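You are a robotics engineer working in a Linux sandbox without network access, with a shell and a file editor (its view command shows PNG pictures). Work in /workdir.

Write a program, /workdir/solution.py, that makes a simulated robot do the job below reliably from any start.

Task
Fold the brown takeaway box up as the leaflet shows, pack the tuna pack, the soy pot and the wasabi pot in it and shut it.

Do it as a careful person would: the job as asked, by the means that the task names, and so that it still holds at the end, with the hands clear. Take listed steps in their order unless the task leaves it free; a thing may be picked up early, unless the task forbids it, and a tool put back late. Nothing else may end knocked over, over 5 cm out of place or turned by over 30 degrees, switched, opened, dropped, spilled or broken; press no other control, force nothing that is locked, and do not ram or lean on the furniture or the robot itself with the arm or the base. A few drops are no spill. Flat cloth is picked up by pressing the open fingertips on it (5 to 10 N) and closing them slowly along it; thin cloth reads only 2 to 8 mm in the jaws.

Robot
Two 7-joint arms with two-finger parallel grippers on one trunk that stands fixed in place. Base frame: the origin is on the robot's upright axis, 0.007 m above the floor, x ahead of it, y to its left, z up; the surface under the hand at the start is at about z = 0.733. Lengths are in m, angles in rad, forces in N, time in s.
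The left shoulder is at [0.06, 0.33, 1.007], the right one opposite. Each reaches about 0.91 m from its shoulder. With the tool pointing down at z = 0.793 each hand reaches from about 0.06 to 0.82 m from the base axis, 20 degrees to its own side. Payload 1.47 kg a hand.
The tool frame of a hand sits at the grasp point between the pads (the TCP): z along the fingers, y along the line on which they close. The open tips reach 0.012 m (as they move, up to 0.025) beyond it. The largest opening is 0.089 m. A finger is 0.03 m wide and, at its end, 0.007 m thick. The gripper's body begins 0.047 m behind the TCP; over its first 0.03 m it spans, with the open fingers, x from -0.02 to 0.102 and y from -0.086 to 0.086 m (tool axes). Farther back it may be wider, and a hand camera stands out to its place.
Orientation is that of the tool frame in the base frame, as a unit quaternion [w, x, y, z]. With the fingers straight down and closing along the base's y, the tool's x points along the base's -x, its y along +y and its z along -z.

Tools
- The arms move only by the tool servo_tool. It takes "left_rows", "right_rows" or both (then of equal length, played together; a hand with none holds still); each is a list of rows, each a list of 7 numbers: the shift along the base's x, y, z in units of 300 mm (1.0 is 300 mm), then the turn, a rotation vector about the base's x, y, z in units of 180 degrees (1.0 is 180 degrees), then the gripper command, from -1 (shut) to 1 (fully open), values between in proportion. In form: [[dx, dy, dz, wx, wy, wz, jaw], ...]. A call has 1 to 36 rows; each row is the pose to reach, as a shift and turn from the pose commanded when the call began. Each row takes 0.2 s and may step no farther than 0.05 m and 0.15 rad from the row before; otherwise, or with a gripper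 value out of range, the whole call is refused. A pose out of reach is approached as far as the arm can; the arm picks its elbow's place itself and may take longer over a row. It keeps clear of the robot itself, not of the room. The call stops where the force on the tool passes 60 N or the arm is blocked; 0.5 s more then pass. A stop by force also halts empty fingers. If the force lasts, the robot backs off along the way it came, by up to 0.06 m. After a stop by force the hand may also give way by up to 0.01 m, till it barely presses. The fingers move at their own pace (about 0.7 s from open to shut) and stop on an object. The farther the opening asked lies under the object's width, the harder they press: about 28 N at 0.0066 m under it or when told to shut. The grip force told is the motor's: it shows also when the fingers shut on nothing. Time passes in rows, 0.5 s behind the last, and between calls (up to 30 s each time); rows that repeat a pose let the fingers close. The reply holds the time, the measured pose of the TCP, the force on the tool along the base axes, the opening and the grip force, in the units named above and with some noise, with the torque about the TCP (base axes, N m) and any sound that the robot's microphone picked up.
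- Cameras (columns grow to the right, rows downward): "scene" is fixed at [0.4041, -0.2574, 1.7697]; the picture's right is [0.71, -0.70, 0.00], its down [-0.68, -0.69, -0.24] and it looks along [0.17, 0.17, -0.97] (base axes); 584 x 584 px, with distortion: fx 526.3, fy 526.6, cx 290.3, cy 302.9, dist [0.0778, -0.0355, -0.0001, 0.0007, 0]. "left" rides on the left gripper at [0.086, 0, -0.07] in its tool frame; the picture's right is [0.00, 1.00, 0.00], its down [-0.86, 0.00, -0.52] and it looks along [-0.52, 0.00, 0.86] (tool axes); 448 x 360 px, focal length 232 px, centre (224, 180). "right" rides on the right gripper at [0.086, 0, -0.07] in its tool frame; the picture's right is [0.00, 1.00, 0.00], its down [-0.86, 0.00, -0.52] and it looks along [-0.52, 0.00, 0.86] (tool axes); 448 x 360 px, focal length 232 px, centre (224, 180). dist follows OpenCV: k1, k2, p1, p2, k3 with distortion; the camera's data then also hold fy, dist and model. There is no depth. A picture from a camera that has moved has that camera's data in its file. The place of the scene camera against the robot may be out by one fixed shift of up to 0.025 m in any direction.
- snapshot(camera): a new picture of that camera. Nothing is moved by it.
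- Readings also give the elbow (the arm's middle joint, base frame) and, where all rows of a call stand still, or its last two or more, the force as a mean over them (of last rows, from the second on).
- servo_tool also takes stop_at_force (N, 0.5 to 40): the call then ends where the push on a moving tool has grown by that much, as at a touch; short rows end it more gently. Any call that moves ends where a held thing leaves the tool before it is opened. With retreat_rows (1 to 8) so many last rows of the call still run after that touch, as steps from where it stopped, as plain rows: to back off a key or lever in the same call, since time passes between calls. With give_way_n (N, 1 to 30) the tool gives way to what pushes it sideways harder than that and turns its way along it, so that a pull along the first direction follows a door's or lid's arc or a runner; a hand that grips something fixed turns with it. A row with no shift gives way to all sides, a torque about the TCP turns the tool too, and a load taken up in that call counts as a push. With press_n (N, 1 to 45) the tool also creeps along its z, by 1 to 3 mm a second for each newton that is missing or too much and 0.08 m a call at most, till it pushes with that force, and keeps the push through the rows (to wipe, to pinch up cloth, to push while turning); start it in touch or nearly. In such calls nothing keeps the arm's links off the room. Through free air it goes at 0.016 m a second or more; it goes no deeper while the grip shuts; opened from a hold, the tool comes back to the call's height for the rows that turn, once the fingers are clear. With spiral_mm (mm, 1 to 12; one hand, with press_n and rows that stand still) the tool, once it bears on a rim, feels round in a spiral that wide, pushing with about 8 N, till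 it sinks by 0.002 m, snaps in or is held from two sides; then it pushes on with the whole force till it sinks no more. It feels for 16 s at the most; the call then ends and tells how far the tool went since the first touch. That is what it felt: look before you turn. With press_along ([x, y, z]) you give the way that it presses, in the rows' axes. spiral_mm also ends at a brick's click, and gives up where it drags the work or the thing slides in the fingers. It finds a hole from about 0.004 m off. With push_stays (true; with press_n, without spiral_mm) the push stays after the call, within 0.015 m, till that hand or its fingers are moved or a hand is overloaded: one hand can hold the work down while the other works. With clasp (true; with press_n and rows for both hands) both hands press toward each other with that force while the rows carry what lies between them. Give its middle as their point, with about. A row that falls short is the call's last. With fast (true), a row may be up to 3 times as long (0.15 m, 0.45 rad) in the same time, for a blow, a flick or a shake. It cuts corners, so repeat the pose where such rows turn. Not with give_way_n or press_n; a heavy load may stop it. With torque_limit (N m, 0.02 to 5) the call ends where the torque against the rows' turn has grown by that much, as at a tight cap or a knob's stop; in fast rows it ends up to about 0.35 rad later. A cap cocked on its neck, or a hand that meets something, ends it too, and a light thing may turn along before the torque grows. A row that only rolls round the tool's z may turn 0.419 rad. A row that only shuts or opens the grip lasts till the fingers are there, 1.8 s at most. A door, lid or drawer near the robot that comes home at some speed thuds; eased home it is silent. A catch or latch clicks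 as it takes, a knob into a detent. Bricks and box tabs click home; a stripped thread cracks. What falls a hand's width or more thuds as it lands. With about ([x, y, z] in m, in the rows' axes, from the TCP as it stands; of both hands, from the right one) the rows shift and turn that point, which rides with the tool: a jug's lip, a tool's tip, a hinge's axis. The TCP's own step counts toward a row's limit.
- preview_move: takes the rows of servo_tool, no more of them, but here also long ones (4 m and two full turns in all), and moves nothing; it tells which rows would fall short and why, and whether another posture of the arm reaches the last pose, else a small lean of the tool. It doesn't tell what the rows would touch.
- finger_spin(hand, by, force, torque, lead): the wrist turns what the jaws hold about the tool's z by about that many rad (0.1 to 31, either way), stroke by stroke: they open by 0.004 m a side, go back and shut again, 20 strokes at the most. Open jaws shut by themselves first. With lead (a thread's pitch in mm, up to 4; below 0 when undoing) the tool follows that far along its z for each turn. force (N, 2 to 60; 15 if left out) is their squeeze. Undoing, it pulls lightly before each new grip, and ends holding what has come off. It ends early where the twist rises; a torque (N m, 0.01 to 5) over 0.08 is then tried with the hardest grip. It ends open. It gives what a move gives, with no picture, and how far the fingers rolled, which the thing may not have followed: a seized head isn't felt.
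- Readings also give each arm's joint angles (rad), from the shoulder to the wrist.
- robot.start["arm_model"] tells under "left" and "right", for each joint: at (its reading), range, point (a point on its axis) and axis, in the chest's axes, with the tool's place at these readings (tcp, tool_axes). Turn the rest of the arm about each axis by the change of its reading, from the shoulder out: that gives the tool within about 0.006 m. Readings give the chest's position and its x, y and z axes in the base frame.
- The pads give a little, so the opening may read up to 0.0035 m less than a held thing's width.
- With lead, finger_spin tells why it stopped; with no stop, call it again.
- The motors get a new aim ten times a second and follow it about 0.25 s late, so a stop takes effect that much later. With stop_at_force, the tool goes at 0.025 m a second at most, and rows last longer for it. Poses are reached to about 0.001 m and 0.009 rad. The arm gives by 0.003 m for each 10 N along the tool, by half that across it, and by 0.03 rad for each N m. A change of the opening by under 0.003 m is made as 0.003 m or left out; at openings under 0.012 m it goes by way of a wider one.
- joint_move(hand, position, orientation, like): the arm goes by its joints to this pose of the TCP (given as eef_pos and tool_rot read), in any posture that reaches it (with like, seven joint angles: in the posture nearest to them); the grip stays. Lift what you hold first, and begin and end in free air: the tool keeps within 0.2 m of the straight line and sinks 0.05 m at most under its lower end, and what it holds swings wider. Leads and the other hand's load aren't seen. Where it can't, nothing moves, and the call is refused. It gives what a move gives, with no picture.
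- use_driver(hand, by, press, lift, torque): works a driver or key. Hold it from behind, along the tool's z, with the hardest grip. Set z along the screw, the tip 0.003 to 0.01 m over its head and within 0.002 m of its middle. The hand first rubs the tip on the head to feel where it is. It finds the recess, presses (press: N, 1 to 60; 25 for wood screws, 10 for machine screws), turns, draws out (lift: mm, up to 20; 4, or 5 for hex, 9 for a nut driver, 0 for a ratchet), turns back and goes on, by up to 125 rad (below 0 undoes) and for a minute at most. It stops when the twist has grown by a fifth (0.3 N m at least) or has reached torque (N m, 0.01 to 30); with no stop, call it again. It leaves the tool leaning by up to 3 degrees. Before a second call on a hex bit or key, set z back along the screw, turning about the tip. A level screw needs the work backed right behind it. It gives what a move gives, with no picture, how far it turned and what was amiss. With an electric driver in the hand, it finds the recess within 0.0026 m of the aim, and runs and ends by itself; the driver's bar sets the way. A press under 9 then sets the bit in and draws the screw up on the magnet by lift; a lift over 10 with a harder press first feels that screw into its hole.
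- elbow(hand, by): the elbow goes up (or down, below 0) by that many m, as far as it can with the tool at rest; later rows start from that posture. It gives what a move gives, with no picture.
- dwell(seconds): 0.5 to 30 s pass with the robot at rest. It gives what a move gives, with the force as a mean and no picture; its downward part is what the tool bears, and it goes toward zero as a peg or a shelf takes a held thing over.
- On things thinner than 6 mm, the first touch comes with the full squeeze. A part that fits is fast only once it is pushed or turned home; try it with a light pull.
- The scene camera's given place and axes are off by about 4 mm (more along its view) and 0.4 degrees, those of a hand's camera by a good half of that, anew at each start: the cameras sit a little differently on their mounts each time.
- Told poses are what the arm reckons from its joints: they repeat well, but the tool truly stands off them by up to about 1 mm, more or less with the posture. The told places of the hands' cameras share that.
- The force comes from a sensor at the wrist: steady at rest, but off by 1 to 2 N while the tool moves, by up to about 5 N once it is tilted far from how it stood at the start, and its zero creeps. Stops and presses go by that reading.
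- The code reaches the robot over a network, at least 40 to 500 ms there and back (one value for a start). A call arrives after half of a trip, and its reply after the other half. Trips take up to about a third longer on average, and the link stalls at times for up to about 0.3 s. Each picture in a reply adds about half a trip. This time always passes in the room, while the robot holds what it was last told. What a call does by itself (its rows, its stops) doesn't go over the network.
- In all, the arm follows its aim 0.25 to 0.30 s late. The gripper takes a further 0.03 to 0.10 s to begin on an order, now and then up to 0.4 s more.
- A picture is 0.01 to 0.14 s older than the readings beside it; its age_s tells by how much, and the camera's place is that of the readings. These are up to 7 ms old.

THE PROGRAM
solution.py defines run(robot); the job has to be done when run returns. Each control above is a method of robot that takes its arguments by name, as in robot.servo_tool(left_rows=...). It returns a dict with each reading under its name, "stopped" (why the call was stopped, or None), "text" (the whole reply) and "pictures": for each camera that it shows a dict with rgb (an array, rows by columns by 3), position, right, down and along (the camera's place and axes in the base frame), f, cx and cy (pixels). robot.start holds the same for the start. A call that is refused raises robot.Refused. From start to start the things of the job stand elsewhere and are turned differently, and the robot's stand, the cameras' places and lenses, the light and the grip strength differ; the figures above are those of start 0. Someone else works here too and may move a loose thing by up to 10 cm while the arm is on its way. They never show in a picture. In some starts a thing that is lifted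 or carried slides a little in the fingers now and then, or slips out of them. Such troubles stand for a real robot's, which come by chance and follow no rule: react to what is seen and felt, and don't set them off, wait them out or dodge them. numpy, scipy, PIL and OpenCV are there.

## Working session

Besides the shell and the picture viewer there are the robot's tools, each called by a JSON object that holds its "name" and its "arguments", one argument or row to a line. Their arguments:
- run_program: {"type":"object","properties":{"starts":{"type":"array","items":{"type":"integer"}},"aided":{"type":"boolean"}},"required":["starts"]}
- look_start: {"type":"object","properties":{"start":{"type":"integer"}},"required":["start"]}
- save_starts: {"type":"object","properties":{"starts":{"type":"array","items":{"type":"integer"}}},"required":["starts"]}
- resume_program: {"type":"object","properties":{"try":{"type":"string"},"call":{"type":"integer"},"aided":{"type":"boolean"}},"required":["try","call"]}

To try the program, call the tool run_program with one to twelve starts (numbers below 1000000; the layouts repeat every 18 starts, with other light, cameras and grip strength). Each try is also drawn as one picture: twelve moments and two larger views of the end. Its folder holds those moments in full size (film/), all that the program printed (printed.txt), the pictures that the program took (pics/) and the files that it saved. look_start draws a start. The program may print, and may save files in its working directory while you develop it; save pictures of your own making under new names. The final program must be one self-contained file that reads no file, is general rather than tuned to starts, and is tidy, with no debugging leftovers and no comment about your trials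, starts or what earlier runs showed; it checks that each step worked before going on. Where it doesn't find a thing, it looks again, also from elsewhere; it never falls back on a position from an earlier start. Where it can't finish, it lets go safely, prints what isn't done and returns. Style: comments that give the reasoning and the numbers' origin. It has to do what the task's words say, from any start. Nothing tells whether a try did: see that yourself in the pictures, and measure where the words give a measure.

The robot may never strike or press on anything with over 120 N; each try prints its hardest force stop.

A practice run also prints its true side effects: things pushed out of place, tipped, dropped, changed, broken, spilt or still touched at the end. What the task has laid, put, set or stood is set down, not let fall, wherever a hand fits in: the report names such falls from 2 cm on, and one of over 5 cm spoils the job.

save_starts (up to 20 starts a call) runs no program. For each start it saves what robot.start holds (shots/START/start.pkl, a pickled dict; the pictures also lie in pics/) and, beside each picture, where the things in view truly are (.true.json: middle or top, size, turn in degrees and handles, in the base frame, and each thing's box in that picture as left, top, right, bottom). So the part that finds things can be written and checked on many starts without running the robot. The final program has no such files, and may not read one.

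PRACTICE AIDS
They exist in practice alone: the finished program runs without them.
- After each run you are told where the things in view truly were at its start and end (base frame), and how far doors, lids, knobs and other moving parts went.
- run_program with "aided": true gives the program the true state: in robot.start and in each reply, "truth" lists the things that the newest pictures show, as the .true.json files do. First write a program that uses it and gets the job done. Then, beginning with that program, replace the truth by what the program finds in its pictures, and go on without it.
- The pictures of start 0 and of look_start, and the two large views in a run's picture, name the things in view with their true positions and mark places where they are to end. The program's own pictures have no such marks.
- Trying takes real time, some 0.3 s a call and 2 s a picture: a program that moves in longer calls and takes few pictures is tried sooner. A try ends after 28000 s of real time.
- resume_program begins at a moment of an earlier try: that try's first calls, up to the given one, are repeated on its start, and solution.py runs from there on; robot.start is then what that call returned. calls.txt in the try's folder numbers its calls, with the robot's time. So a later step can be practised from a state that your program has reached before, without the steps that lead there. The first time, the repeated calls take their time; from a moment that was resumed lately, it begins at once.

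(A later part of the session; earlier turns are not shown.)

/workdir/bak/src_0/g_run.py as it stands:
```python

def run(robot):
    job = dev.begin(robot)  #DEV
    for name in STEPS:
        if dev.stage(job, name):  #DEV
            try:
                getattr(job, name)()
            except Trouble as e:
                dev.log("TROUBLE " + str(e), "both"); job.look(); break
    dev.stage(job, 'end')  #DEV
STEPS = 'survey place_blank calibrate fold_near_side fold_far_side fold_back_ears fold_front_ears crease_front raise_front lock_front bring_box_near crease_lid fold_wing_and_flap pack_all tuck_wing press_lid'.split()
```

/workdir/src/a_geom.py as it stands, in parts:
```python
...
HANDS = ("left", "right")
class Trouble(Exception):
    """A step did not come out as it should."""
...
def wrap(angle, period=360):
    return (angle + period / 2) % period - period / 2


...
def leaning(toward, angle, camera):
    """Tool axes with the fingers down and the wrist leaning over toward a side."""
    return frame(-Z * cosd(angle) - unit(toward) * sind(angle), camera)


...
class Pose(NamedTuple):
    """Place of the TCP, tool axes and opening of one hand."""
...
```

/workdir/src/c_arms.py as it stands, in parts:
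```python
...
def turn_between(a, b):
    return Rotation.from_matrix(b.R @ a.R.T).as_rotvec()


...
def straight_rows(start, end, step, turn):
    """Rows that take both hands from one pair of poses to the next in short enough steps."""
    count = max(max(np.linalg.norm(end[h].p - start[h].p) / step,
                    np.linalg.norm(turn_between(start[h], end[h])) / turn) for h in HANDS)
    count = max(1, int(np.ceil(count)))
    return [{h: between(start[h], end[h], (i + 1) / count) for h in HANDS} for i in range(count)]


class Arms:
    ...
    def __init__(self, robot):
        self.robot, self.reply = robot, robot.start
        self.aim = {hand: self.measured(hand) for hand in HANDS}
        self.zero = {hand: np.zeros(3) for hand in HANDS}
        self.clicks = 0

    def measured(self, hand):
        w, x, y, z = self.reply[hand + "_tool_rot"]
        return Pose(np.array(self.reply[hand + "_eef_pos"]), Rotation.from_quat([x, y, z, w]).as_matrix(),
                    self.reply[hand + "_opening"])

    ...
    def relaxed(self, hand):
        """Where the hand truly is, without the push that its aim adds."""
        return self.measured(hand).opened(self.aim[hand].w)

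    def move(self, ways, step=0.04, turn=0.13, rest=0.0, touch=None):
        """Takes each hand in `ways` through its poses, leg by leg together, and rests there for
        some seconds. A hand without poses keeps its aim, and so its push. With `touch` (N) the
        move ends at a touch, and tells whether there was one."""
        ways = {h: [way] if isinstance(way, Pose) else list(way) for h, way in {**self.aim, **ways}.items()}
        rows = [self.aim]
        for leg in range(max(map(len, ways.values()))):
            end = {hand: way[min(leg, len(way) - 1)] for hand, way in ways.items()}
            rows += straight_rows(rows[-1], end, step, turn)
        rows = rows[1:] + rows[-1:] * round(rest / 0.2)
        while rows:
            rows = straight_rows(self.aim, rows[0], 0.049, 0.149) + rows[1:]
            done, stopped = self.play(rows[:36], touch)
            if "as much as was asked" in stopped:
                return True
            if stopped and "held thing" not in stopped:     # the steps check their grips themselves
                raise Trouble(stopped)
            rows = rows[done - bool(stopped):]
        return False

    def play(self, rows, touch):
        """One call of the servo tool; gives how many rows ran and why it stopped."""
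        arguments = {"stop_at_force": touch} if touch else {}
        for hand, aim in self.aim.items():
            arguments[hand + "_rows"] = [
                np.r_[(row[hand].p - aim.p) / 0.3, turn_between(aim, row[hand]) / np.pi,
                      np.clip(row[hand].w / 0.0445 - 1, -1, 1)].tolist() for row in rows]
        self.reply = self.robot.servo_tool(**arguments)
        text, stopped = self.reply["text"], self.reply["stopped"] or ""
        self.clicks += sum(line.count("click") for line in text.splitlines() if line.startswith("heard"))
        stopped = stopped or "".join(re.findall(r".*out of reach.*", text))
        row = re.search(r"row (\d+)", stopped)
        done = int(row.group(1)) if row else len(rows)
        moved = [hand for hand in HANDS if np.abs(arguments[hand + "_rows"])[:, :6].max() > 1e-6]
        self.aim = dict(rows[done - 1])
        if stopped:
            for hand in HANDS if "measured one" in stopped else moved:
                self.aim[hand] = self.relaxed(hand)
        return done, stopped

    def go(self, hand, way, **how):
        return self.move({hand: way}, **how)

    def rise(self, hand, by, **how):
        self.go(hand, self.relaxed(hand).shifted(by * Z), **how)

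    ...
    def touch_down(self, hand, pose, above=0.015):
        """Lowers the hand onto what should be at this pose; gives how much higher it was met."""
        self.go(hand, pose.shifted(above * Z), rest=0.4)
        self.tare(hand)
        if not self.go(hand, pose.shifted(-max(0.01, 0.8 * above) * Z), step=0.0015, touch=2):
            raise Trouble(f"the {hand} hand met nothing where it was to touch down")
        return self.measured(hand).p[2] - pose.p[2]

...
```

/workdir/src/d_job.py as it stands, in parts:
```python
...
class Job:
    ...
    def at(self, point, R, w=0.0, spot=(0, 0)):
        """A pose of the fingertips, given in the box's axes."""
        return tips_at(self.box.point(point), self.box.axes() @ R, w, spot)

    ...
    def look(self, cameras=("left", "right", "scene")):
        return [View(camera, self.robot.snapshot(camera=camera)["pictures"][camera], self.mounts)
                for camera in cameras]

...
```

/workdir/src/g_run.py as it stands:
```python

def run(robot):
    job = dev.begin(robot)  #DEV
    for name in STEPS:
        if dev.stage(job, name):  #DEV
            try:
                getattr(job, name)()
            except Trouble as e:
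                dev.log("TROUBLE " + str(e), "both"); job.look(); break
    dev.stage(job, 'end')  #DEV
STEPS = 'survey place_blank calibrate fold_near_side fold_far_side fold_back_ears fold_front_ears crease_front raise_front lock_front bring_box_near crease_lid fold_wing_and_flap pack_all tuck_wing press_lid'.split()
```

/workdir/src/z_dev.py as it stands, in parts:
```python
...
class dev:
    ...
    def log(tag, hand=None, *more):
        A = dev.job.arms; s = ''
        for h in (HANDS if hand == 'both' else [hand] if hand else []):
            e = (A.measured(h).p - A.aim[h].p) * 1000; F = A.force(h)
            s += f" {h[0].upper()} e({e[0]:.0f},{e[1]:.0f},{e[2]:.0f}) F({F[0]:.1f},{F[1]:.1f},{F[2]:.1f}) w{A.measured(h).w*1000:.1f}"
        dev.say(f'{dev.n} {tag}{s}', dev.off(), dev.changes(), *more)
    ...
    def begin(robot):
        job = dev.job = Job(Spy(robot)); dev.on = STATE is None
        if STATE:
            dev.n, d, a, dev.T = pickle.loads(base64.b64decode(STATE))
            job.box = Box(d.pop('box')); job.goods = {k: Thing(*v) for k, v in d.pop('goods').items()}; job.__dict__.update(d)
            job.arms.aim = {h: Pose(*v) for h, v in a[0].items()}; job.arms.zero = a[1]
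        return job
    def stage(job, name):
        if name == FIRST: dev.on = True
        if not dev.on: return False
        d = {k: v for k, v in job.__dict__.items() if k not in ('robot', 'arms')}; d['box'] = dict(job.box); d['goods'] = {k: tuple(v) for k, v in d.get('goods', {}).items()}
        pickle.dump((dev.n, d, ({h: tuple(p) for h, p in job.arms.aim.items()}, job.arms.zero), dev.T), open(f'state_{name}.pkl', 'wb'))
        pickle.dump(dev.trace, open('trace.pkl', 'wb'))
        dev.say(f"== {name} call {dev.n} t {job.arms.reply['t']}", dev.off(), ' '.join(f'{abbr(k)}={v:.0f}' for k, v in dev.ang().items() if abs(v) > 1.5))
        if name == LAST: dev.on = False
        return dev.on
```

View /workdir/v/m.png

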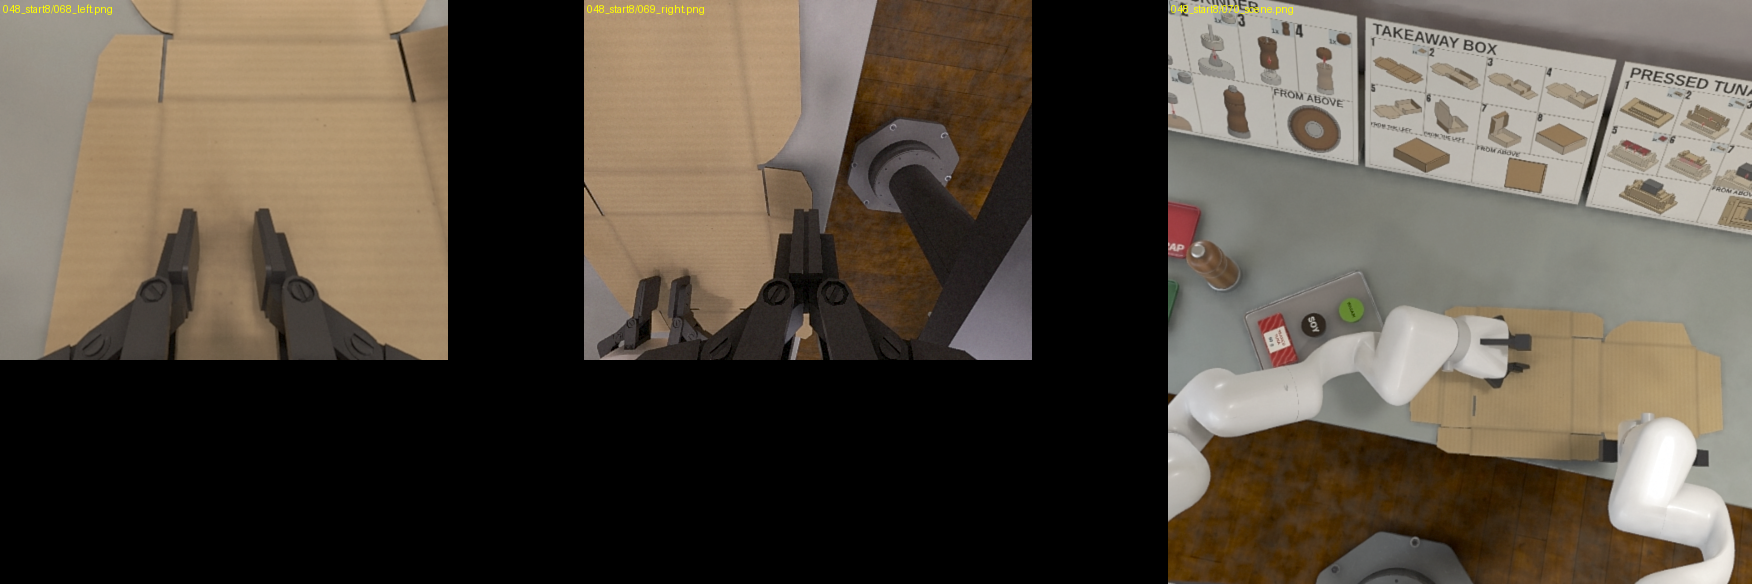

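```bash
cd /workdir && python3 - <<'E'
import pickle,numpy as np
T=pickle.load(open('runs/048_start8/trace.pkl','rb'))
for n,r,a in T[-21:-6]: print(n,r['t'],r['left_eef_pos'],r['left_ft_force'],r['right_eef_pos'],r['right_ft_force'])
E
grep -n "measured one" -B8 -A6 dev/lib.py | cut -c1-220; grep -h "measured one" runs/0[234]*/log.txt | cut -c1-400 | sort | uniq | head -5;  grep -h "as much as was asked" runs/0[0-3]*/log.txt runs/00*/printed.txt | cut -c1-400 | head -3
```

```text
31 55.8 [0.4262, -0.2304, 0.8664] [0.0, -0.1, -0.2] [0.6459, -0.2465, 0.8372] [-0.1, 0.1, 0.1]
32 58.0 [0.4261, -0.2313, 0.7916] [0.2, 0.0, -0.1] [0.646, -0.2465, 0.8372] [0.0, -0.1, 0.0]
33 61.0 [0.426, -0.2321, 0.7798] [0.1, -0.5, 0.6] [0.6459, -0.2465, 0.8372] [-0.1, 0.0, 0.1]
34 62.7 [0.4267, -0.2334, 0.7793] [-2.0, 4.1, 13.3] [0.6458, -0.2463, 0.8374] [0.0, 0.0, 0.1]
35 64.0 [0.4266, -0.2332, 0.7791] [-1.4, 2.3, 17.0] [0.6457, -0.2463, 0.8375] [0.0, 0.1, 0.1]
36 65.5 [0.4266, -0.2332, 0.7791] [-1.1, 2.4, 16.9] [0.6454, -0.2465, 0.7731] [-0.5, 0.4, 0.0]
37 67.4 [0.4263, -0.233, 0.7796] [0.1, 0.7, 1.0] [0.6455, -0.246, 0.7673] [-0.5, 0.4, 0.5]
38 68.8 [0.4261, -0.2335, 0.7798] [-0.8, 0.3, 1.4] [0.6397, -0.2468, 0.7668] [2.1, 0.0, 1.2]
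39 70.5 [0.4268, -0.2351, 0.7792] [-9.3, 6.5, 18.1] [0.6375, -0.2479, 0.7687] [9.8, -0.8, 0.1]
40 71.8 [0.4267, -0.2349, 0.7791] [-7.1, 1.9, 18.4] [0.6376, -0.2479, 0.768] [10.6, -0.3, 0.0]
41 73.9 [0.427, -0.2347, 0.7792] [-6.0, 0.7, 17.8] [0.6292, -0.2476, 0.8244] [9.6, -0.3, 1.2]
42 75.6 [0.4269, -0.2346, 0.7793] [-6.2, 1.1, 18.2] [0.6064, -0.2474, 0.8778] [9.4, 0.1, 3.6]
43 77.1 [0.4269, -0.2346, 0.7793] [-6.2, 1.4, 18.3] [0.5737, -0.2467, 0.921] [8.3, 0.5, 6.1]
44 80.0 [0.4269, -0.2346, 0.7793] [-6.2, 1.3, 18.5] [0.5735, -0.2468, 0.9212] [8.6, 0.5, 6.3]
45 81.9 [0.4272, -0.2347, 0.7791] [-6.1, 1.1, 18.4] [0.625, -0.2476, 0.8366] [11.3, 0.6, 4.0]
56-            s.last=s.r.servo_tool(**a,**kw); s.note(s.last); s.n+=1
57-            done=min(n,36); st=s.last['stopped'] or ''
58-            odd=[l for l in s.last['text'].split('\n') if not l.startswith(('t:','stops so far','left_','right_','chest','left joints allow','right joints allow'))]
59-            short=any('out of reach' in l for l in odd)
60-            m=re.search(r'in row (\d+)',st)
61-            if m: done=int(m.group(1))
62-            for h,v in paths.items():
63-                s.p[h],s.R[h],s.w[h]=v[done-1]
64:                if 'measured one' in st or (h in moving and (st or short or 'press_n' in kw or 'give_way_n' in kw)): s.sync(h)
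65-            odd=[l for l in odd if 'as much as was asked' not in l]
66-            if odd: say('   !',s.n,[l[:260] for l in odd])
67-            if short or (st and 'held thing' not in st):
68-                s.ok=False
69-                if short: say({h:s.last[h+'_joint angles'] for h in HANDS}); raise SystemError('short')
70-                return s.last
   ! 104 ['stopped in row 7 (left hand): the held thing left the tool; the commanded pose is now the measured one']
   ! 124 ['stopped in row 4 (right hand): the held thing left the tool; the commanded pose is now the measured one']
   ! 19 ['stopped in row 25 (left hand): the held thing left the tool; the commanded pose is now the measured one']
   ! 20 ['stopped in row 3 (left hand): the held thing left the tool; the commanded pose is now the measured one']
   ! 22 ['stopped in row 3 (left hand): the held thing left the tool; the commanded pose is now the measured one']
   stopped: stopped in row 20 (right hand): the force on the tool changed by as much as was asked; the commanded pose now lies on the row's line, as far along as the tool got
   stopped: stopped in row 9 (right hand): the force on the tool changed by as much as was asked; the commanded pose now lies on the row's line, as far along as the tool got
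   stopped: stopped in row 8 (right hand): the force on the tool changed by as much as was asked; the commanded pose now lies on the row's line, as far along as the tool got
```

```bash
cd /workdir && python3 - <<'E'
s=open('src/c_arms.py').read()
s=s.replace('''        self.aim = {hand: self.measured(hand) for hand in HANDS}
''','''        self.aim = {hand: self.measured(hand) for hand in HANDS}
        self.told = dict(self.aim)      # what the robot counts rows from; a stop resets it
''')
s=s.replace('''            rows = straight_rows(self.aim, rows[0], 0.049, 0.149) + rows[1:]
            done, stopped = self.play(rows[:36], touch)
            if "as much as was asked" in stopped:
                return True
            if stopped and "held thing" not in stopped:     # the steps check their grips themselves
                raise Trouble(stopped)
            rows = rows[done - bool(stopped):]
        return False
''','''            rows = straight_rows(self.told, rows[0], 0.049, 0.149) + rows[1:]
            done, stopped = self.play(rows[:36], touch)
            if "as much as was asked" in stopped:
                self.aim.update({hand: self.told[hand] for hand in moving})
                return True
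            if stopped and "held thing" not in stopped:     # the steps check their grips themselves
                self.aim = dict(self.told)
                raise Trouble(stopped)
            rows = rows[done - bool(stopped):]
        return False
''')
s=s.replace('''        ways = {h: [way] if isinstance(way, Pose)''','''        moving = list(ways)
        ways = {h: [way] if isinstance(way, Pose)''')
s=s.replace('''        for hand, aim in self.aim.items():
            arguments[hand + "_rows"] = [
                np.r_[(row[hand].p - aim.p) / 0.3, turn_between(aim, row[hand]) / np.pi,''','''        for hand, told in self.told.items():
            arguments[hand + "_rows"] = [
                np.r_[(row[hand].p - told.p) / 0.3, turn_between(told, row[hand]) / np.pi,''')
s=s.replace('''        moved = [hand for hand in HANDS if np.abs(arguments[hand + "_rows"])[:, :6].max() > 1e-6]
        self.aim = dict(rows[done - 1])
        if stopped:
            for hand in HANDS if "measured one" in stopped else moved:
                self.aim[hand] = self.relaxed(hand)
''','''        self.aim = dict(rows[done - 1])
        self.told = {hand: self.relaxed(hand) if stopped else self.aim[hand] for hand in HANDS}
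''')
s=s.replace('''        self.aim[hand] = self.relaxed(hand)
        if self.reply["stopped"]:''','''        self.aim[hand] = self.told[hand] = self.relaxed(hand)
        if self.reply["stopped"]:''')
open('src/c_arms.py','w').write(s)
s=open('src/z_dev.py').read()
s=s.replace("job.arms.zero = a[1]\n","job.arms.zero = a[1]; job.arms.told = {h: Pose(*v) for h, v in a[-1 if len(a) > 2 else 0].items()}\n")
s=s.replace("job.arms.zero), dev.T)","job.arms.zero, {h: tuple(p) for h, p in job.arms.told.items()}), dev.T)")
open('src/z_dev.py','w').write(s)
E
cat > src/f_zexp.py <<'E'

    def true(self):
        b = dev.T['brown takeaway box']; self.box.update(x=b['centre'][0], y=b['centre'][1], yaw=wrap(b['yaw'] - 180))
    def exp(self):
        arms = self.arms; s = 1
        for cam, lean, dz, step in ((-Y,0,0.0007,0.004),(-Y,0,0.0007,0.012),(-Y,0,-0.0007,0.012),(-Y,0,-0.002,0.012),(-Y,14,-0.0007,0.004),(-Y,14,-0.0007,0.012),(-Y,14,-0.002,0.012),(-Y,14,0.0007,0.004),(X,0,0.0007,0.012),(X,0,-0.0007,0.012)):
            R = leaning(-s * X, lean, cam); half = 0.007 if cam[1] else 0.015
            x0 = 0.1377 + half
            arms.go("right", self.at([s * (x0 + 0.008), -0.06, 0.03], R))
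            h = arms.touch_down("right", self.at([s * (x0 + 0.008), -0.06, 0], R), 0.008)
            arms.go("right", [self.at([s * (x0 + d), -0.06, h + dz], R) for d in (0.008, -0.02)], rest=0.4, step=step)
            dev.log(f'{cam} {lean} {dz} {step} h={h*1000:.1f}', 'right')
            arms.rise("right", 0.03); self.look(['right']); self.true(); s = -s
E
sed -i "s/^STEPS = 'survey place_blank/STEPS = 'survey exp place_blank/" src/g_run.py && ./mk place_blank 046 exp
```

```text
/workdir/runs/046_start64 call 6
```

{"name": "resume_program", "arguments": {
  "try": "046_start64",
  "call": 6,
  "aided": true
}}

```text
start 64: the program ran to its end; ended at 108 s after 60 calls; force stops 0; side effects: none; picture: runs/049_start64/film.png
truly, at the start (base frame, m): brown takeaway box middle [0.492, -0.196, 0.746], turned -180.0 degrees; tuna pack middle [0.492, 0.07, 0.759], turned 14.0 degrees; brown takeaway box inside top [0.492, -0.198, 0.747], turned -180.0 degrees; soy pot middle [0.476, 0.136, 0.759], turned 14.0 degrees; wasabi pot middle [0.459, 0.204, 0.759], turned 14.0 degrees; brown takeaway box back wall middle [0.493, -0.314, 0.746], turned to 0.0 degrees (shut 90.0, open 0.0); brown takeaway box left back ear middle [0.605, -0.313, 0.746], turned to 0.1 degrees (shut 90.0, open 0.0); brown takeaway box right back ear middle [0.381, -0.313, 0.746], turned to 0.1 degrees (shut 90.0, open 0.0); brown takeaway box left side middle [0.605, -0.196, 0.746], turned to 0.0 degrees (shut 90.0, open 0.0); brown takeaway box right side middle [0.38, -0.196, 0.746], turned to 0.0 degrees (shut 90.0, open 0.0); brown takeaway box lid middle [0.493, -0.426, 0.746], turned to -0.0 degrees (shut 90.0, open 0.0); grinder nut middle [0.461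, 0.352, 0.902], turned -87.0 degrees; brown takeaway box left lid wing middle [0.595, -0.429, 0.746], turned to 0.0 degrees (shut 90.0, open 0.0); brown takeaway box right lid wing middle [0.391, -0.429, 0.746], turned to 0.0 degrees (shut 90.0, open 0.0); grinder head middle [0.461, 0.352, 0.873], turned -87.0 degrees; brown takeaway box front wall middle [0.492, -0.079, 0.746], turned to 0.1 degrees (shut 90.0, open 0.0)
truly, at the end (base frame, m): brown takeaway box middle [0.478, -0.198, 0.746], turned 180.0 degrees; tuna pack middle [0.492, 0.07, 0.759], turned 14.0 degrees; brown takeaway box inside top [0.478, -0.2, 0.747], turned 180.0 degrees; soy pot middle [0.476, 0.136, 0.759], turned 14.0 degrees; wasabi pot middle [0.459, 0.204, 0.759], turned 14.0 degrees; brown takeaway box right back ear middle [0.365, -0.314, 0.746], turned to 0.1 degrees (shut 90.0, open 0.0); brown takeaway box right side middle [0.365, -0.198, 0.746], turned to -0.0 degrees (shut 90.0, open 0.0); brown takeaway box back wall middle [0.477, -0.315, 0.746], turned to -0.0 degrees (shut 90.0, open 0.0); brown takeaway box right lid wing middle [0.375, -0.43, 0.746], turned to 0.0 degrees (shut 90.0, open 0.0); brown takeaway box right front ear middle [0.366, -0.08, 0.746], turned to 0.0 degrees (shut 90.0, open 0.0); brown takeaway box lid middle [0.477, -0.427, 0.746], turned to 0.0 degrees (shut 90.0, open 0.0); brown takeaway box front wall middle [0.478, -0.081, 0.746], turned to -0.0 degrees (shut 90.0, open 0.0); grinder nut middle [0.461, 0.352, 0.902], turned -87.0 degrees; brown takeaway box wall top middle [0.478, -0.052, 0.746], turned to 0.0 degrees (shut 90.0, open 0.0); brown takeaway box left back ear middle [0.589, -0.315, 0.746], turned to 0.1 degrees (shut 90.0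, open 0.0); brown takeaway box left side middle [0.59, -0.198, 0.746], turned to -0.0 degrees (shut 90.0, open 0.0)
truly, parts that move: brown takeaway box back wall turns from 90 (shut) to 0 (open) degrees: 0 at the start, 0 to 0 on the way, -0 at the end; brown takeaway box left back ear turns from 90 (shut) to 0 (open) degrees: 0.1 at the start, 0.1 to 0.1 on the way, 0.1 at the end; brown takeaway box right back ear turns from 90 (shut) to 0 (open) degrees: 0.1 at the start, 0.1 to 0.1 on the way, 0.1 at the end; brown takeaway box left side turns from 90 (shut) to 0 (open) degrees: 0 at the start, 0 to 0 on the way, -0 at the end; brown takeaway box right side turns from 90 (shut) to 0 (open) degrees: 0 at the start, 0 to 0 on the way, -0 at the end; brown takeaway box lid turns from 90 (shut) to 0 (open) degrees: -0 at the start, -0 to -0 on the way, 0 at the end; brown takeaway box left lid wing turns from 90 (shut) to 0 (open) degrees: 0 at the start, 0 to 0 on the way, 0 at the end; brown takeaway box right lid wing turns from 90 (shut) to 0 (open) degrees: 0 at the start, 0 to 0 on the way, 0 at the end
```

```bash
cd /workdir && ./L
```

```text
runs/049_start64
== exp call 6 t 9.6 box(-0.3,1.0,0.1,-0.4) 
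10 [-0. -1. -0.] 0 0.0007 0.004 h=-0.4 R e(1,0,2) F(0.7,0.0,2.7) w0.0 box(-0.3,1.0,0.1,-0.4) 
16 [-0. -1. -0.] 0 0.0007 0.012 h=-0.5 R e(1,-0,2) F(-1.4,0.3,5.6) w0.0 box(9.0,0.0,0.1,0.0) 
22 [-0. -1. -0.] 0 -0.0007 0.012 h=-0.3 R e(-0,0,0) F(1.3,0.2,2.3) w0.0 box(-20.0,0.0,0.1,0.0) 
28 [-0. -1. -0.] 0 -0.002 0.012 h=-0.5 R e(-1,-1,2) F(-2.5,-0.5,6.6) w0.0 box(19.0,1.0,0.1,0.0) 
34 [-0. -1. -0.] 14 -0.0007 0.004 h=0.7 R e(-0,-1,0) F(0.6,-1.0,2.4) w0.0 box(-20.0,-1.0,0.1,0.0) 
40 [-0. -1. -0.] 14 -0.0007 0.012 h=0.5 R e(0,-1,1) F(-1.4,0.1,3.4) w0.0 box(20.0,0.0,0.1,0.0) 
46 [-0. -1. -0.] 14 -0.002 0.012 h=0.5 R e(1,-1,2) F(0.8,-0.3,3.0) w0.0 box(-19.0,0.0,0.1,0.0) 
52 [-0. -1. -0.] 14 0.0007 0.004 h=0.4 R e(0,0,2) F(-1.3,-0.1,5.0) w0.0 box(0.0,0.0,0.1,0.0) 
58 [1. 0. 0.] 0 0.0007 0.012 h=-0.3 R e(-1,0,-1) F(0.2,0.0,0.0) w0.0 box(-21.0,-1.0,0.1,0.0) 
64 [1. 0. 0.] 0 -0.0007 0.012 h=-0.3 R e(1,-0,1) F(-1.1,-0.2,2.8) w0.0 box(21.0,0.0,0.1,0.0) 
== place_blank call 66 t 107.8 box(0.0,0.0,0.1,0.0) 
```

```bash
cd /workdir && python3 - <<'E'
import pickle,numpy as np
T=pickle.load(open('runs/048_start19/trace.pkl','rb'))
for n,r,a in T:
    if 47<=n<=53 or 81<=n<=87 or 98<=n<=105: print(n,r['t'],r['left_eef_pos'],r['left_ft_force'],r['right_eef_pos'],r['right_ft_force'],r['right_opening'])
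E
grep -n "def cross_peel" -A32 dev/steps.py | cut -c1-240; grep -n "^def " dev/steps.py | cut -c1-150
```

```text
47 90.2 [0.321, -0.1355, 0.7746] [0.8, -3.1, 15.7] [0.54, -0.1509, 0.8325] [-0.5, 0.3, -0.2] 0.0804
48 91.7 [0.321, -0.1354, 0.7746] [0.9, -3.2, 15.6] [0.5398, -0.1509, 0.7686] [-0.3, 0.2, 0.0] 0.0804
49 93.2 [0.3207, -0.1352, 0.7751] [-0.4, -0.7, 1.2] [0.5397, -0.1508, 0.7652] [-0.3, 0.4, -0.2] 0.0804
50 94.5 [0.3208, -0.1353, 0.7751] [-0.5, -1.2, 1.1] [0.5329, -0.1505, 0.765] [-0.1, 0.2, 0.0] 0.0804
51 96.2 [0.3212, -0.1365, 0.7745] [-6.2, 5.1, 22.6] [0.5268, -0.1508, 0.7652] [0.7, 0.3, 2.2] 0.0809
52 97.7 [0.3213, -0.1363, 0.7745] [-5.7, -1.7, 18.8] [0.5197, -0.1506, 0.7651] [0.3, 0.0, 2.5] 0.0809
53 99.8 [0.3214, -0.1363, 0.7745] [-5.4, -2.1, 18.0] [0.5119, -0.1506, 0.8216] [-0.6, 0.2, -0.2] 0.0799
81 153.8 [0.3225, -0.1366, 0.7746] [0.6, -2.1, 17.4] [0.5436, -0.1522, 0.8326] [-0.6, 0.6, -0.1] 0.0799
82 155.3 [0.3225, -0.1366, 0.7746] [0.4, -2.2, 17.0] [0.5435, -0.1523, 0.7686] [-0.5, 0.5, -0.2] 0.0799
83 157.1 [0.3223, -0.1363, 0.7751] [-0.2, -0.7, 1.4] [0.5431, -0.1523, 0.7626] [-0.5, 0.5, 0.2] 0.0799
84 158.4 [0.3223, -0.1364, 0.7751] [-0.4, -0.8, 1.2] [0.5371, -0.1522, 0.7623] [0.1, 0.2, 1.3] 0.0804
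85 160.1 [0.3221, -0.137, 0.7744] [-7.7, 6.0, 23.4] [0.5352, -0.153, 0.7646] [9.0, 0.7, -0.3] 0.0823
86 161.4 [0.3222, -0.1368, 0.7744] [-6.5, -1.6, 19.0] [0.5349, -0.153, 0.7635] [10.6, 0.5, 0.0] 0.0828
87 163.5 [0.3221, -0.1368, 0.7745] [-6.6, -1.6, 18.8] [0.5266, -0.153, 0.82] [9.4, 0.9, 1.1] 0.0823
98 180.0 [0.4805, -0.1381, 0.8228] [-0.7, -1.5, 0.5] [0.3078, -0.3107, 0.8683] [-0.6, 0.2, -0.2] 0.0
99 181.3 [0.4797, -0.1381, 0.7979] [-0.8, -1.5, 0.1] [0.3081, -0.3108, 0.8686] [-0.6, 0.4, -0.1] 0.0
100 185.6 [0.4808, -0.1383, 0.7756] [-0.6, -1.7, 0.4] [0.308, -0.3108, 0.8686] [-0.5, 0.5, -0.1] 0.0
101 187.8 [0.4813, -0.1386, 0.7751] [-4.1, 4.2, 18.7] [0.3078, -0.3106, 0.8688] [-0.4, 0.6, 0.0] 0.0
102 189.1 [0.4811, -0.1384, 0.7751] [-0.5, -2.6, 16.8] [0.3079, -0.3107, 0.8687] [-0.6, 0.5, 0.0] 0.0
103 191.7 [0.4811, -0.1385, 0.7751] [-0.4, -1.5, 17.4] [0.2764, -0.1696, 0.7737] [-0.6, 0.4, -0.1] 0.0
104 194.1 [0.4819, -0.1375, 0.7754] [0.3, -0.8, 2.1] [0.2946, -0.1708, 0.7735] [-1.0, 0.4, -0.2] 0.0
105 196.4 [0.4817, -0.1378, 0.7746] [0.0, 0.5, 19.4] [0.3104, -0.1708, 0.8001] [-0.4, 0.4, 0.1] 0.0
1:def tilted(toward,deg,cam): return frame(-Z*cosd(deg)-np.asarray(toward,float)*sind(deg),cam)
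4:def ready(B):
6:def J(B): say({h:B.last[h+'_joint angles'] for h in HANDS})
8:def touch(B,h,x,y,R,w,off=(0,0,0),z=0.012):
12:def lean(B,want,n=2):
15:def hold(B,h,x,y,R,w=0.03,f=20):
17:def turn(pose,H,axis,deg,roll=1.,K=None):
20:def peel(B,h,H,n,r,cam,push=11,top=56,wait=3,tag='',steps=5):
40:def bend(B,h,H,n,r,cam,peak,wait=4,tag='',tilt=15):
52:def ear(B,h,sx,sy,R,peak=140,tag='',a0=-45):
59:def up(B,h,d=0.04): B.go(h,B.pos(h)+d*Z)
60:def sides(B):
84:def ears(B):
92:def front_set(B):
104:def nudge(B,h,sx,y,R):
108:def front_up(B):
121:def roll(B):
129:def seat(B):
132:def lidpose(B,x,s,e,w,lean_=0.):
135:def lid_sets(B):
163:def lid_bends(B,pw=163,pf=163):
171:def tuck(B,th,k,s=0.14):
179:def shut(B):
```

```bash
cd /workdir && grep -h "held thing" runs/048*/log.txt | cut -c1-100; for r in 026 033 034 038 044; do echo $r; grep -h -A1 "held thing" runs/${r}*/log.txt | cut -c1-70 | grep -v '^--' | sed 's/: the held.*//' ; done; sed -n 40,128p dev/steps.py | cut -c1-250
```

```text
   ! 104 ['stopped in row 7 (left hand): the held thing left the tool; the commanded pose is now the
   ! 124 ['stopped in row 4 (right hand): the held thing left the tool; the commanded pose is now th
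026
   ! 70 ['stopped in row 2 (left hand)
23/80 front ear peak l err [-0.5  1.   0.1] F [0.  0.3 0.3] w 0.0 18.9
033
   ! 19 ['stopped in row 25 (left hand)
12/20 roll l err [1.  0.6 0.4] F [ 0.3 -1.7  2.9] w 0.0296 1.3 fw=89 i
034
038
044
def bend(B,h,H,n,r,cam,peak,wait=4,tag='',tilt=15):
    H=np.array([*H,0.]); R=tilted(n,tilt,cam); off=(0,-np.sign(R[:,1]@n)*0.007,0); z0=0.014*sind(tilt)+0.0007
    def P(s,z): return B.W(H+n*s+Z*z,R,0.,off)
    def O(a):
        q=np.interp(a,[40,90],[r-0.0075,r-0.013])
        return P(q*cosd(a)+0.0015*sind(a),max(z0,0.0015+q*sind(a)-0.0015*cosd(a)))
    B.path(h,[P(r+0.015,r+0.015),P(r+0.012,z0+0.003)])
    B.path(h,[P(r+0.01,z0),O(0)],step=0.005); B.show('both',tag+' in')
    B.path(h,[O(a) for a in (10,20,30,40,50)],step=0.005); B.show(h,tag+' 50')
    B.path(h,[O(a) for a in np.linspace(60,peak,10)],step=0.008,hold=2)
    for i in range(2): B.go(h,B.p[h]+np.clip(O(peak)[0]-B.pos(h),-0.006,0.006),step=0.003,hold=int(wait*2.5)); B.show(h,tag+' peak')
    B.path(h,[O(a) for a in np.linspace(peak,60,5)]+[P(0.025,r+0.02)],step=0.015); B.show(h,tag+' rest')
def ear(B,h,sx,sy,R,peak=140,tag='',a0=-45):
    hx,hy=np.abs(R[:2,:2])@[0.015,0.007]; q=0.042
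    def P(u,v,z=0.03): return B.W([sx*(0.091+u),sy*(0.088+v),z],R)
    def O(a): return P(-q*sind(a)+hx*np.clip(2*cosd(a),-1,1),q*cosd(a)+(hy+0.0015)*np.clip(2*sind(a),0,1))
    B.path(h,[shift(O(a0),0.05*Z),O(a0)])
    B.path(h,[O(a) for a in np.linspace(a0,peak,16)],step=0.01,hold=20); B.show(h,tag+' peak')
    B.path(h,[O(a) for a in np.linspace(peak,70,5)]+[shift(O(70),0.05*Z)],step=0.02); B.show(h,tag+' rest')
def up(B,h,d=0.04): B.go(h,B.pos(h)+d*Z)
def sides(B):
    RS=rot(Z,30)@RL45
    B.go2({'left':[B.W([-0.108,0,0.15],RS,0.0)],'right':[B.W([0.13,-0.03,0.15],RR,0.05)]})
    hold(B,'left',-0.108,0,RS,w=0.)
    peel(B,'right',(-0.0865,0.),X,0.2245,-Y,tag='cross',top=44,steps=3,push=12,wait=2)
    B.go('left',B.pos('left')+0.03*Z,step=0.01); B.go('right',B.p['right']-0.12*Y+0.03*Z); B.locate()
    B.path('left',[B.W([-0.1,0,0.06],RS),B.W([0.04,0,0.04],RL45,0.03)])
    B.go('right',*B.W([-0.15,-0.12,0.1],RR))
    hold(B,'left',0.04,0,RL45); B.locate()
    bend(B,'right',(-0.0865,-0.02),-X,0.0515,-Y,156,tag='near side')
    B.go2({'left':[(B.pos('left')+0.03*Z,),B.W([0.04,0.03,0.09],RL45,0.05)],'right':[B.W([-0.12,-0.12,0.09],RR),B.W([0.11,-0.12,0.09],RR)]}); B.locate()
    RP=rot(Y,-15)@tilted(Y,30,-Y)
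    B.path('left',[B.W([-0.105,0.055,0.08],RP,0.05)])
    hold(B,'right',0.108,-0.04,tilted(-Y,20,-Y),w=0.); B.locate()
    B.path('left',[B.W([-0.093,0.03,0.025],RP,0.04)]); B.go('left',w=0.,hold=4); B.show('left','pinch')
    H=B.c+B.Rb@[0.0865,0,0.0015]; g=B.cur('left'); K=B.c+B.Rb@[-0.0865,0,0.0015]
    B.path('left',[turn(g,H,B.Rb@Y,a,0.4,K) for a in np.linspace(0,50,10)],hold=10); B.show('both','swing')
    B.path('left',[turn(g,H,B.Rb@Y,a,0.4,K) for a in np.linspace(50,25,4)]);
    B.go2({'left':[turn(g,H,B.Rb@Y,a,0.4,K) for a in np.linspace(25,0,5)],'right':[(B.pos('right')+z*Z,) for z in np.linspace(0,0.03,5)]}); B.show('both','down')
    B.go('left',w=0.04,hold=3); B.locate()
    B.go2({'left':[B.W([-0.105,0.055,0.08],RP,0.04),B.W([-0.04,0,0.07],RL45,0.03)],'right':[B.W([0.14,-0.02,0.07],RR)]})
    hold(B,'left',-0.04,0,RL45); B.locate()
    bend(B,'right',(0.0865,-0.02),X,0.0515,-Y,156,tag='far side')
    up(B,'left',0.03); B.locate()
def ears(B):
    hold(B,'left',0,0.04,RL45,w=0.06)
    for s in (1,-1): B.locate(); ear(B,'right',s,-1,tilted(-Y,10,-Y),tag='back ear')
    RE=tilted(Y,10,X)
    up(B,'left'); B.go('left',*B.W([0,0.13,0.1],RL45,0.06))
    B.go2({'left':[B.W([0.05,0.15,0.1],RE)],'right':[B.W([0,-0.04,0.09],RH,0.06)]})
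    hold(B,'right',0,-0.04,RH,w=0.06)
    for s in (1,-1): B.locate(); ear(B,'left',s,1,RE,tag='front ear')
def front_set(B):
    up(B,'right'); B.locate()
    B.go2({'left':[B.W([-0.02,0.128,0.1],RL45),B.W([-0.02,0.128,0.04],RL45)],'right':[B.W([0,-0.07,0.09],RH,0.05),B.W([-0.09,-0.07,0.09],RH,0.05)]})
    hold(B,'left',-0.02,0.135,RL45,w=0.); B.locate()
    B.go('right',*B.W([-0.0865,-0.05,0.025],RH,0.05)); B.go('right',w=0.,hold=4); B.show('right','pinch')
    H=B.c+B.Rb@[0,0.0915,0.0015]; g=B.cur('right')
    B.path('right',[turn(g,H,-B.Rb@X,a) for a in np.linspace(0,38,8)],hold=10); B.show('both','swing'); B.snap('scene')
    B.path('right',[turn(g,H,-B.Rb@X,a) for a in np.linspace(38,15,4)]);
    B.go2({'right':[turn(g,H,-B.Rb@X,a) for a in np.linspace(15,0,5)],'left':[(B.pos('left')+z*Z,) for z in np.linspace(0,0.04,5)]}); B.show('both','down')
    B.go('right',w=0.05,hold=3); B.locate()
    B.path('right',[B.W([-0.09,-0.07,0.09],RH,0.05),B.W([0,-0.04,0.09],RH,0.06)])
    hold(B,'right',0,-0.04,RH,w=0.06); B.locate(); B.show('right','front set')
def nudge(B,h,sx,y,R):
    hx=np.abs(R[0,:2])@[0.015,0.007]
    def P(u,z=0.03): return B.W([sx*(0.088+hx+u),y,z],R)
    B.path(h,[P(0.025,0.08),P(0.025)]); B.go(h,*P(-0.002),step=0.008,hold=15); B.show(h,'nudge'); B.path(h,[P(0.01),P(0.01,0.08)],step=0.02); B.show(h,'nudged')
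def front_up(B):
    R=tilted(Y,15,X); off=(0,-np.sign(R[:,1]@Y)*0.007,0)
    def P(s,z): return B.W([0,0.0915+s,z],R,0.,off)
    def O(a):
        q=np.interp(a,[20,60],[0.1,0.092]); return P(q*cosd(a)+0.0015*sind(a),max(0.005,0.0015+q*sind(a)-0.0015*cosd(a)))
    B.path('left',[P(0.12,0.1),P(0.12,0.008)])
    B.path('left',[O(a) for a in np.linspace(0,90,10)],step=0.008); B.show('left','fw')
    for a in (35,65):
        B.path('left',[P(-0.044*sind(b)+0.0015*cosd(b),0.0535+0.04*cosd(b)) for b in (a-12,a)],step=0.005); B.show('left','top %d'%a)
    for u,z in ((0.03,0.064),(0.022,0.058),(0.021,0.053),(0.021,0.049),(0.021,0.045)):
        B.go('left',*P(-u,z),step=0.005); B.show('left','flat %s'%z)
    B.go('left',hold=20); B.show('left','flat')
    B.path('left',[P(-0.025,0.07),P(0,0.09),P(0.07,0.09)],step=0.015); B.show('left','rest')
def roll(B):
    def P(s,z,t,w):
        R=tilted(Y,t,X); return B.W([0.0,0.093+s,z],R,w,(0,np.sign(R[:,1]@Y)*w/2,0))
    B.path('left',[P(0.1,0.07,52,0.055),P(0.085,0.04,52,0.055)])
    B.path('left',[P(*q) for q in [(0.03,0.04,52,0.055),(0.002,0.04,52,0.055),(0.001,0.04,25,0.05),(0.001,0.038,0,0.045),(0.001,0.025,0,0.037),(0.001,0.013,0,0.028)]],step=0.008,turn=0.1); B.show('left','roll')
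    for q in [(0,0.013,0,0.02),(0,0.013,0,0.014),(-0.0049,0.012,0,0.)]:
        B.go('left',*P(*q),hold=2); B.show('left','roll %s'%(q,))
    B.go('left',*P(0.01,0.014,0,0.03),hold=2); B.show('left','open'); up(B,'left',0.08); B.show('left','done')
```

```bash
cd /workdir && python3 - <<'E'
import pickle,numpy as np
T=pickle.load(open('runs/048_start19/trace.pkl','rb'))
for n,r,a in T:
    if 64<=n<=69 or 85<=n<=93 or 101<=n<=110 or 122<=n<=126 or 139<=n<=147: print(n,r['t'],r['left_opening'],r['left_finger_force'],r['left_ft_force'],r['left_eef_pos'][:2],'|',r['right_opening'],r['right_finger_force'])
E
grep -h "!" runs/048_start19/log.txt | cut -c1-100; grep -h -B1 -A1 "held thing" runs/0[12]*/log.txt | cut -c1-90 | head -50
```

```text
64 118.0 0.0305 0.1 [-0.4, -1.1, 0.5] [0.478, -0.137] | 0.0 15.8
65 120.4 0.03 1.7 [-3.8, 2.0, 16.5] [0.4782, -0.1395] | 0.0 16.1
66 121.7 0.0295 1.1 [-1.4, -1.3, 19.2] [0.4776, -0.1395] | 0.0 16.2
67 125.0 0.0295 1.5 [-1.7, -1.4, 18.9] [0.4773, -0.1396] | 0.0 15.7
68 128.6 0.0295 1.8 [-1.7, -1.3, 18.8] [0.4773, -0.1396] | 0.0 15.7
69 131.7 0.0295 1.3 [-1.8, -1.3, 19.0] [0.4773, -0.1396] | 0.0 16.4
85 160.1 0.0 16.0 [-7.7, 6.0, 23.4] [0.3221, -0.137] | 0.0823 5.2
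86 161.4 0.0 15.8 [-6.5, -1.6, 19.0] [0.3222, -0.1368] | 0.0828 5.5
87 163.5 0.0 16.3 [-6.6, -1.6, 18.8] [0.3221, -0.1368] | 0.0823 5.3
88 165.2 0.0 16.1 [-6.4, -1.6, 18.6] [0.3219, -0.1368] | 0.0828 6.0
89 167.2 0.0 16.3 [-6.6, -1.3, 19.2] [0.3219, -0.1368] | 0.0833 7.0
90 170.1 0.0 16.1 [-6.7, -1.3, 19.3] [0.3219, -0.1368] | 0.0835 7.3
91 172.0 0.0 15.7 [-6.7, -1.3, 19.6] [0.3221, -0.1368] | 0.0835 7.2
92 173.7 0.0 15.7 [0.1, -1.5, 2.2] [0.3226, -0.1368] | 0.0799 0.0
93 175.4 0.0 17.3 [0.1, -1.7, -0.4] [0.3238, -0.1407] | 0.0799 0.1
101 187.8 0.0307 3.2 [-4.1, 4.2, 18.7] [0.4813, -0.1386] | 0.0 18.1
102 189.1 0.0305 2.8 [-0.5, -2.6, 16.8] [0.4811, -0.1384] | 0.0 17.9
103 191.7 0.0305 1.9 [-0.4, -1.5, 17.4] [0.4811, -0.1385] | 0.0 18.0
104 194.1 0.0295 0.1 [0.3, -0.8, 2.1] [0.4819, -0.1375] | 0.0 17.7
105 196.4 0.0307 1.2 [0.0, 0.5, 19.4] [0.4817, -0.1378] | 0.0 17.8
106 199.5 0.0307 1.7 [-0.3, 0.3, 19.3] [0.4816, -0.1378] | 0.0 18.0
107 202.4 0.0307 1.9 [-0.4, 0.2, 19.3] [0.4816, -0.1379] | 0.0 17.7
108 205.3 0.0307 1.5 [-0.2, 0.4, 19.4] [0.4816, -0.1379] | 0.0 17.5
109 208.4 0.0307 1.6 [0.3, -0.1, 18.8] [0.4815, -0.1379] | 0.0 18.3
110 211.0 0.0499 0.0 [-0.4, -1.6, -0.1] [0.4593, -0.086] | 0.0 17.9
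122 227.1 0.0 15.7 [-7.8, 6.6, 23.4] [0.3245, -0.1382] | 0.0821 5.0
123 228.5 0.0 15.8 [-6.1, -3.3, 18.0] [0.3243, -0.1379] | 0.0821 5.3
124 230.1 0.0 15.4 [-0.7, -0.7, 2.6] [0.3237, -0.1375] | 0.0799 1.4
125 231.6 0.0 15.7 [-10.2, 2.3, 36.6] [0.3235, -0.1373] | 0.0821 5.7
126 233.3 0.0 15.9 [-9.9, 2.1, 36.2] [0.3235, -0.1373] | 0.0821 6.1
139 254.8 0.0305 2.5 [-3.7, 4.3, 17.8] [0.4837, -0.1343] | 0.0 17.8
140 256.1 0.03 0.2 [-0.1, -3.7, 18.2] [0.4832, -0.134] | 0.0 17.9
141 258.7 0.03 1.0 [-0.3, -3.7, 18.2] [0.483, -0.1339] | 0.0 16.8
142 262.4 0.0305 1.9 [1.2, -0.7, 18.2] [0.4855, -0.1326] | 0.0 17.9
143 265.5 0.0307 2.0 [1.3, -0.8, 18.0] [0.4854, -0.1326] | 0.0 17.8
144 268.4 0.0307 2.1 [1.3, -0.7, 18.0] [0.4854, -0.1327] | 0.0 18.1
145 271.2 0.0307 3.3 [1.1, -0.8, 18.0] [0.4853, -0.1327] | 0.0 18.6
146 274.4 0.0307 2.1 [1.0, -0.9, 18.0] [0.4853, -0.1327] | 0.0 18.0
147 276.8 0.0504 0.2 [-0.5, -1.7, -0.1] [0.4616, -0.0847] | 0.0 17.6
   ! 104 ['stopped in row 7 (left hand): the held thing left the tool; the commanded pose is now the
   ! 124 ['stopped in row 4 (right hand): the held thing left the tool; the commanded pose is now th
2/5 drag r err [3.2 2.9 6.3] F [ 1.   2.4 10.6] w 0.0908 3.5  [0.496, -0.24, 0.746] -180.0
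   ! 6 ['stopped in row 2 (right hand): the held thing left the tool; the commanded pose i
3/10 press r err [0.2 0.3 5.8] F [-5.1 -1.6 10.3] w 0.0893 0.5  [0.494, -0.242, 0.746] -18
--
2/5 drag r err [2.7 4.2 6.6] F [-0.9  4.3 14.1] w 0.09 3.0  [0.495, -0.238, 0.746] -180.0 
   ! 6 ['stopped in row 2 (right hand): the held thing left the tool; the commanded pose i
3/10 press r err [0.2 0.2 5.9] F [-5.3 -1.5 10.3] w 0.0892 0.4  [0.494, -0.241, 0.746] -18
--
2/5 drag r err [3.3 1.9 6.2] F [ 0.3  2.3 11.6] w 0.0902 2.9  [0.496, -0.242, 0.746] -180.
   ! 6 ['stopped in row 2 (right hand): the held thing left the tool; the commanded pose i
3/10 press r err [0.2 0.  5.9] F [-4.1  0.1  9.4] w 0.0893 0.5  [0.493, -0.243, 0.746] -18
--
{'left': [0.71, 1.401, 0.276, 0.618, 0.564, 0.698, -1.3], 'right': [-0.066, -0.291, 0.026,
   ! 15 ['stopped in row 4 (left hand): the held thing left the tool; the commanded pose i
dz 0.0012189588061616297
--
jm left [0.576, -0.159, -0.007, 2.117, -0.003, 1.185, -0.211] None 9.1
   ! 7 ['stopped in row 3 (left hand): the held thing left the tool; the commanded pose is
0/15 side push l err [16.7 -6.4 36.6] F [11.3 -1.5 29.1] w 0.0315 5.6
--
5/22 side rest r err [1.2 0.4 0.1] F [-0.2  0.2 -0.2] w 0.0 22.5 rs=78 [0.526, -0.131, 0.7
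   ! 23 ['stopped in row 4 (left hand): the held thing left the tool; the commanded pose i
6/35 side push l err [ -4.7 -11.6  28.4] F [-12.7   1.5  32. ] w 0.0319 7.9
--
11/42 side rest r err [ 0.3 -0.6  0.7] F [ 0.2 -0.1  0. ] w 0.0 22.6 rs=78 [0.525, -0.131,
   ! 43 ['stopped in row 4 (left hand): the held thing left the tool; the commanded pose i
12/50 back ear peak r err [-0.   0.1 -0.1] F [-0.1  0.2 -0.1] w 0.0 22.6 rs=78 [0.525, -0.
--
15/54 back ear rest r err [-0.2 -0.4 -0.3] F [ 0.   0.1 -0.1] w 0.0 22.0 rbe=77 rs=75 [0.5
   ! 55 ['stopped in row 2 (left hand): the held thing left the tool; the commanded pose i
16/65 front ear peak l err [-0.2 -0.4 -0. ] F [0.  0.2 0.8] w 0.0 23.5 rbe=77 rs=75 [0.525
--
pad3 0.011 dz 1.1 Ft 0.1 [-9.8 -1.6 -0.6] slid -4 [ 9.6 -0.7  0. ] 8:-1.6/8.5 10:-2.0/8.7 
   ! 73 ['stopped in row 3 (left hand): the held thing left the tool; the commanded pose i
back0 0.004 dz 0.4 Ft 0.4 [-6.7  0.2  0.1] slid 0 [5.  0.2 0.6] 1:-0.5/5.1 2:-0.6/5.2 -0:0
--
pad3 0.004 dz 0.2 Ft 0.7 [-6.1 -0.4 -0.5] slid 0 [3.8 1.  1.1] 2:-0.7/3.5 3:-0.9/3.6 4:-0.
   ! 62 ['stopped in row 2 (right hand): the held thing left the tool; the commanded pose 
pad3 0.011 dz -0.0 Ft 0.8 [-10.6  -0.1  -0.7] slid -3 [8.2 0.1 0.3] 7:-1.4/9.2 9:-2.0/8.1 
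   ! 71 ['stopped in row 6 (left hand): the held thing left the tool; the commanded pose i
back0 0.004 dz -0.1 Ft 0.2 [-6.7 -0.4  0.1] slid 0 [ 3.2 -0.2  1.7] 1:-0.7/5.1 2:-0.9/4.2 
--
8/40 down r err [-1.3  0.   0.2] F [-0.1  0.2  0. ] w 0.0 22.8  [0.523, -0.13, 0.746] 177.
   ! 46 ['stopped in row 3 (left hand): the held thing left the tool; the commanded pose i
9/50 far side peak l err [ 2.9 -3.5 12.2] F [ 0.5  0.8 22.3] w 0.0309 2.2
--
14/62 back ear rest r err [-0.5  0.   0.7] F [ 0.   0.1 -0.1] w 0.0 22.7  [0.524, -0.13, 0
   ! 63 ['stopped in row 2 (left hand): the held thing left the tool; the commanded pose i
15/73 front ear peak l err [-0.9  0.3  1. ] F [0.  0.2 0.6] w 0.0 22.4  [0.523, -0.129, 0.
--
```

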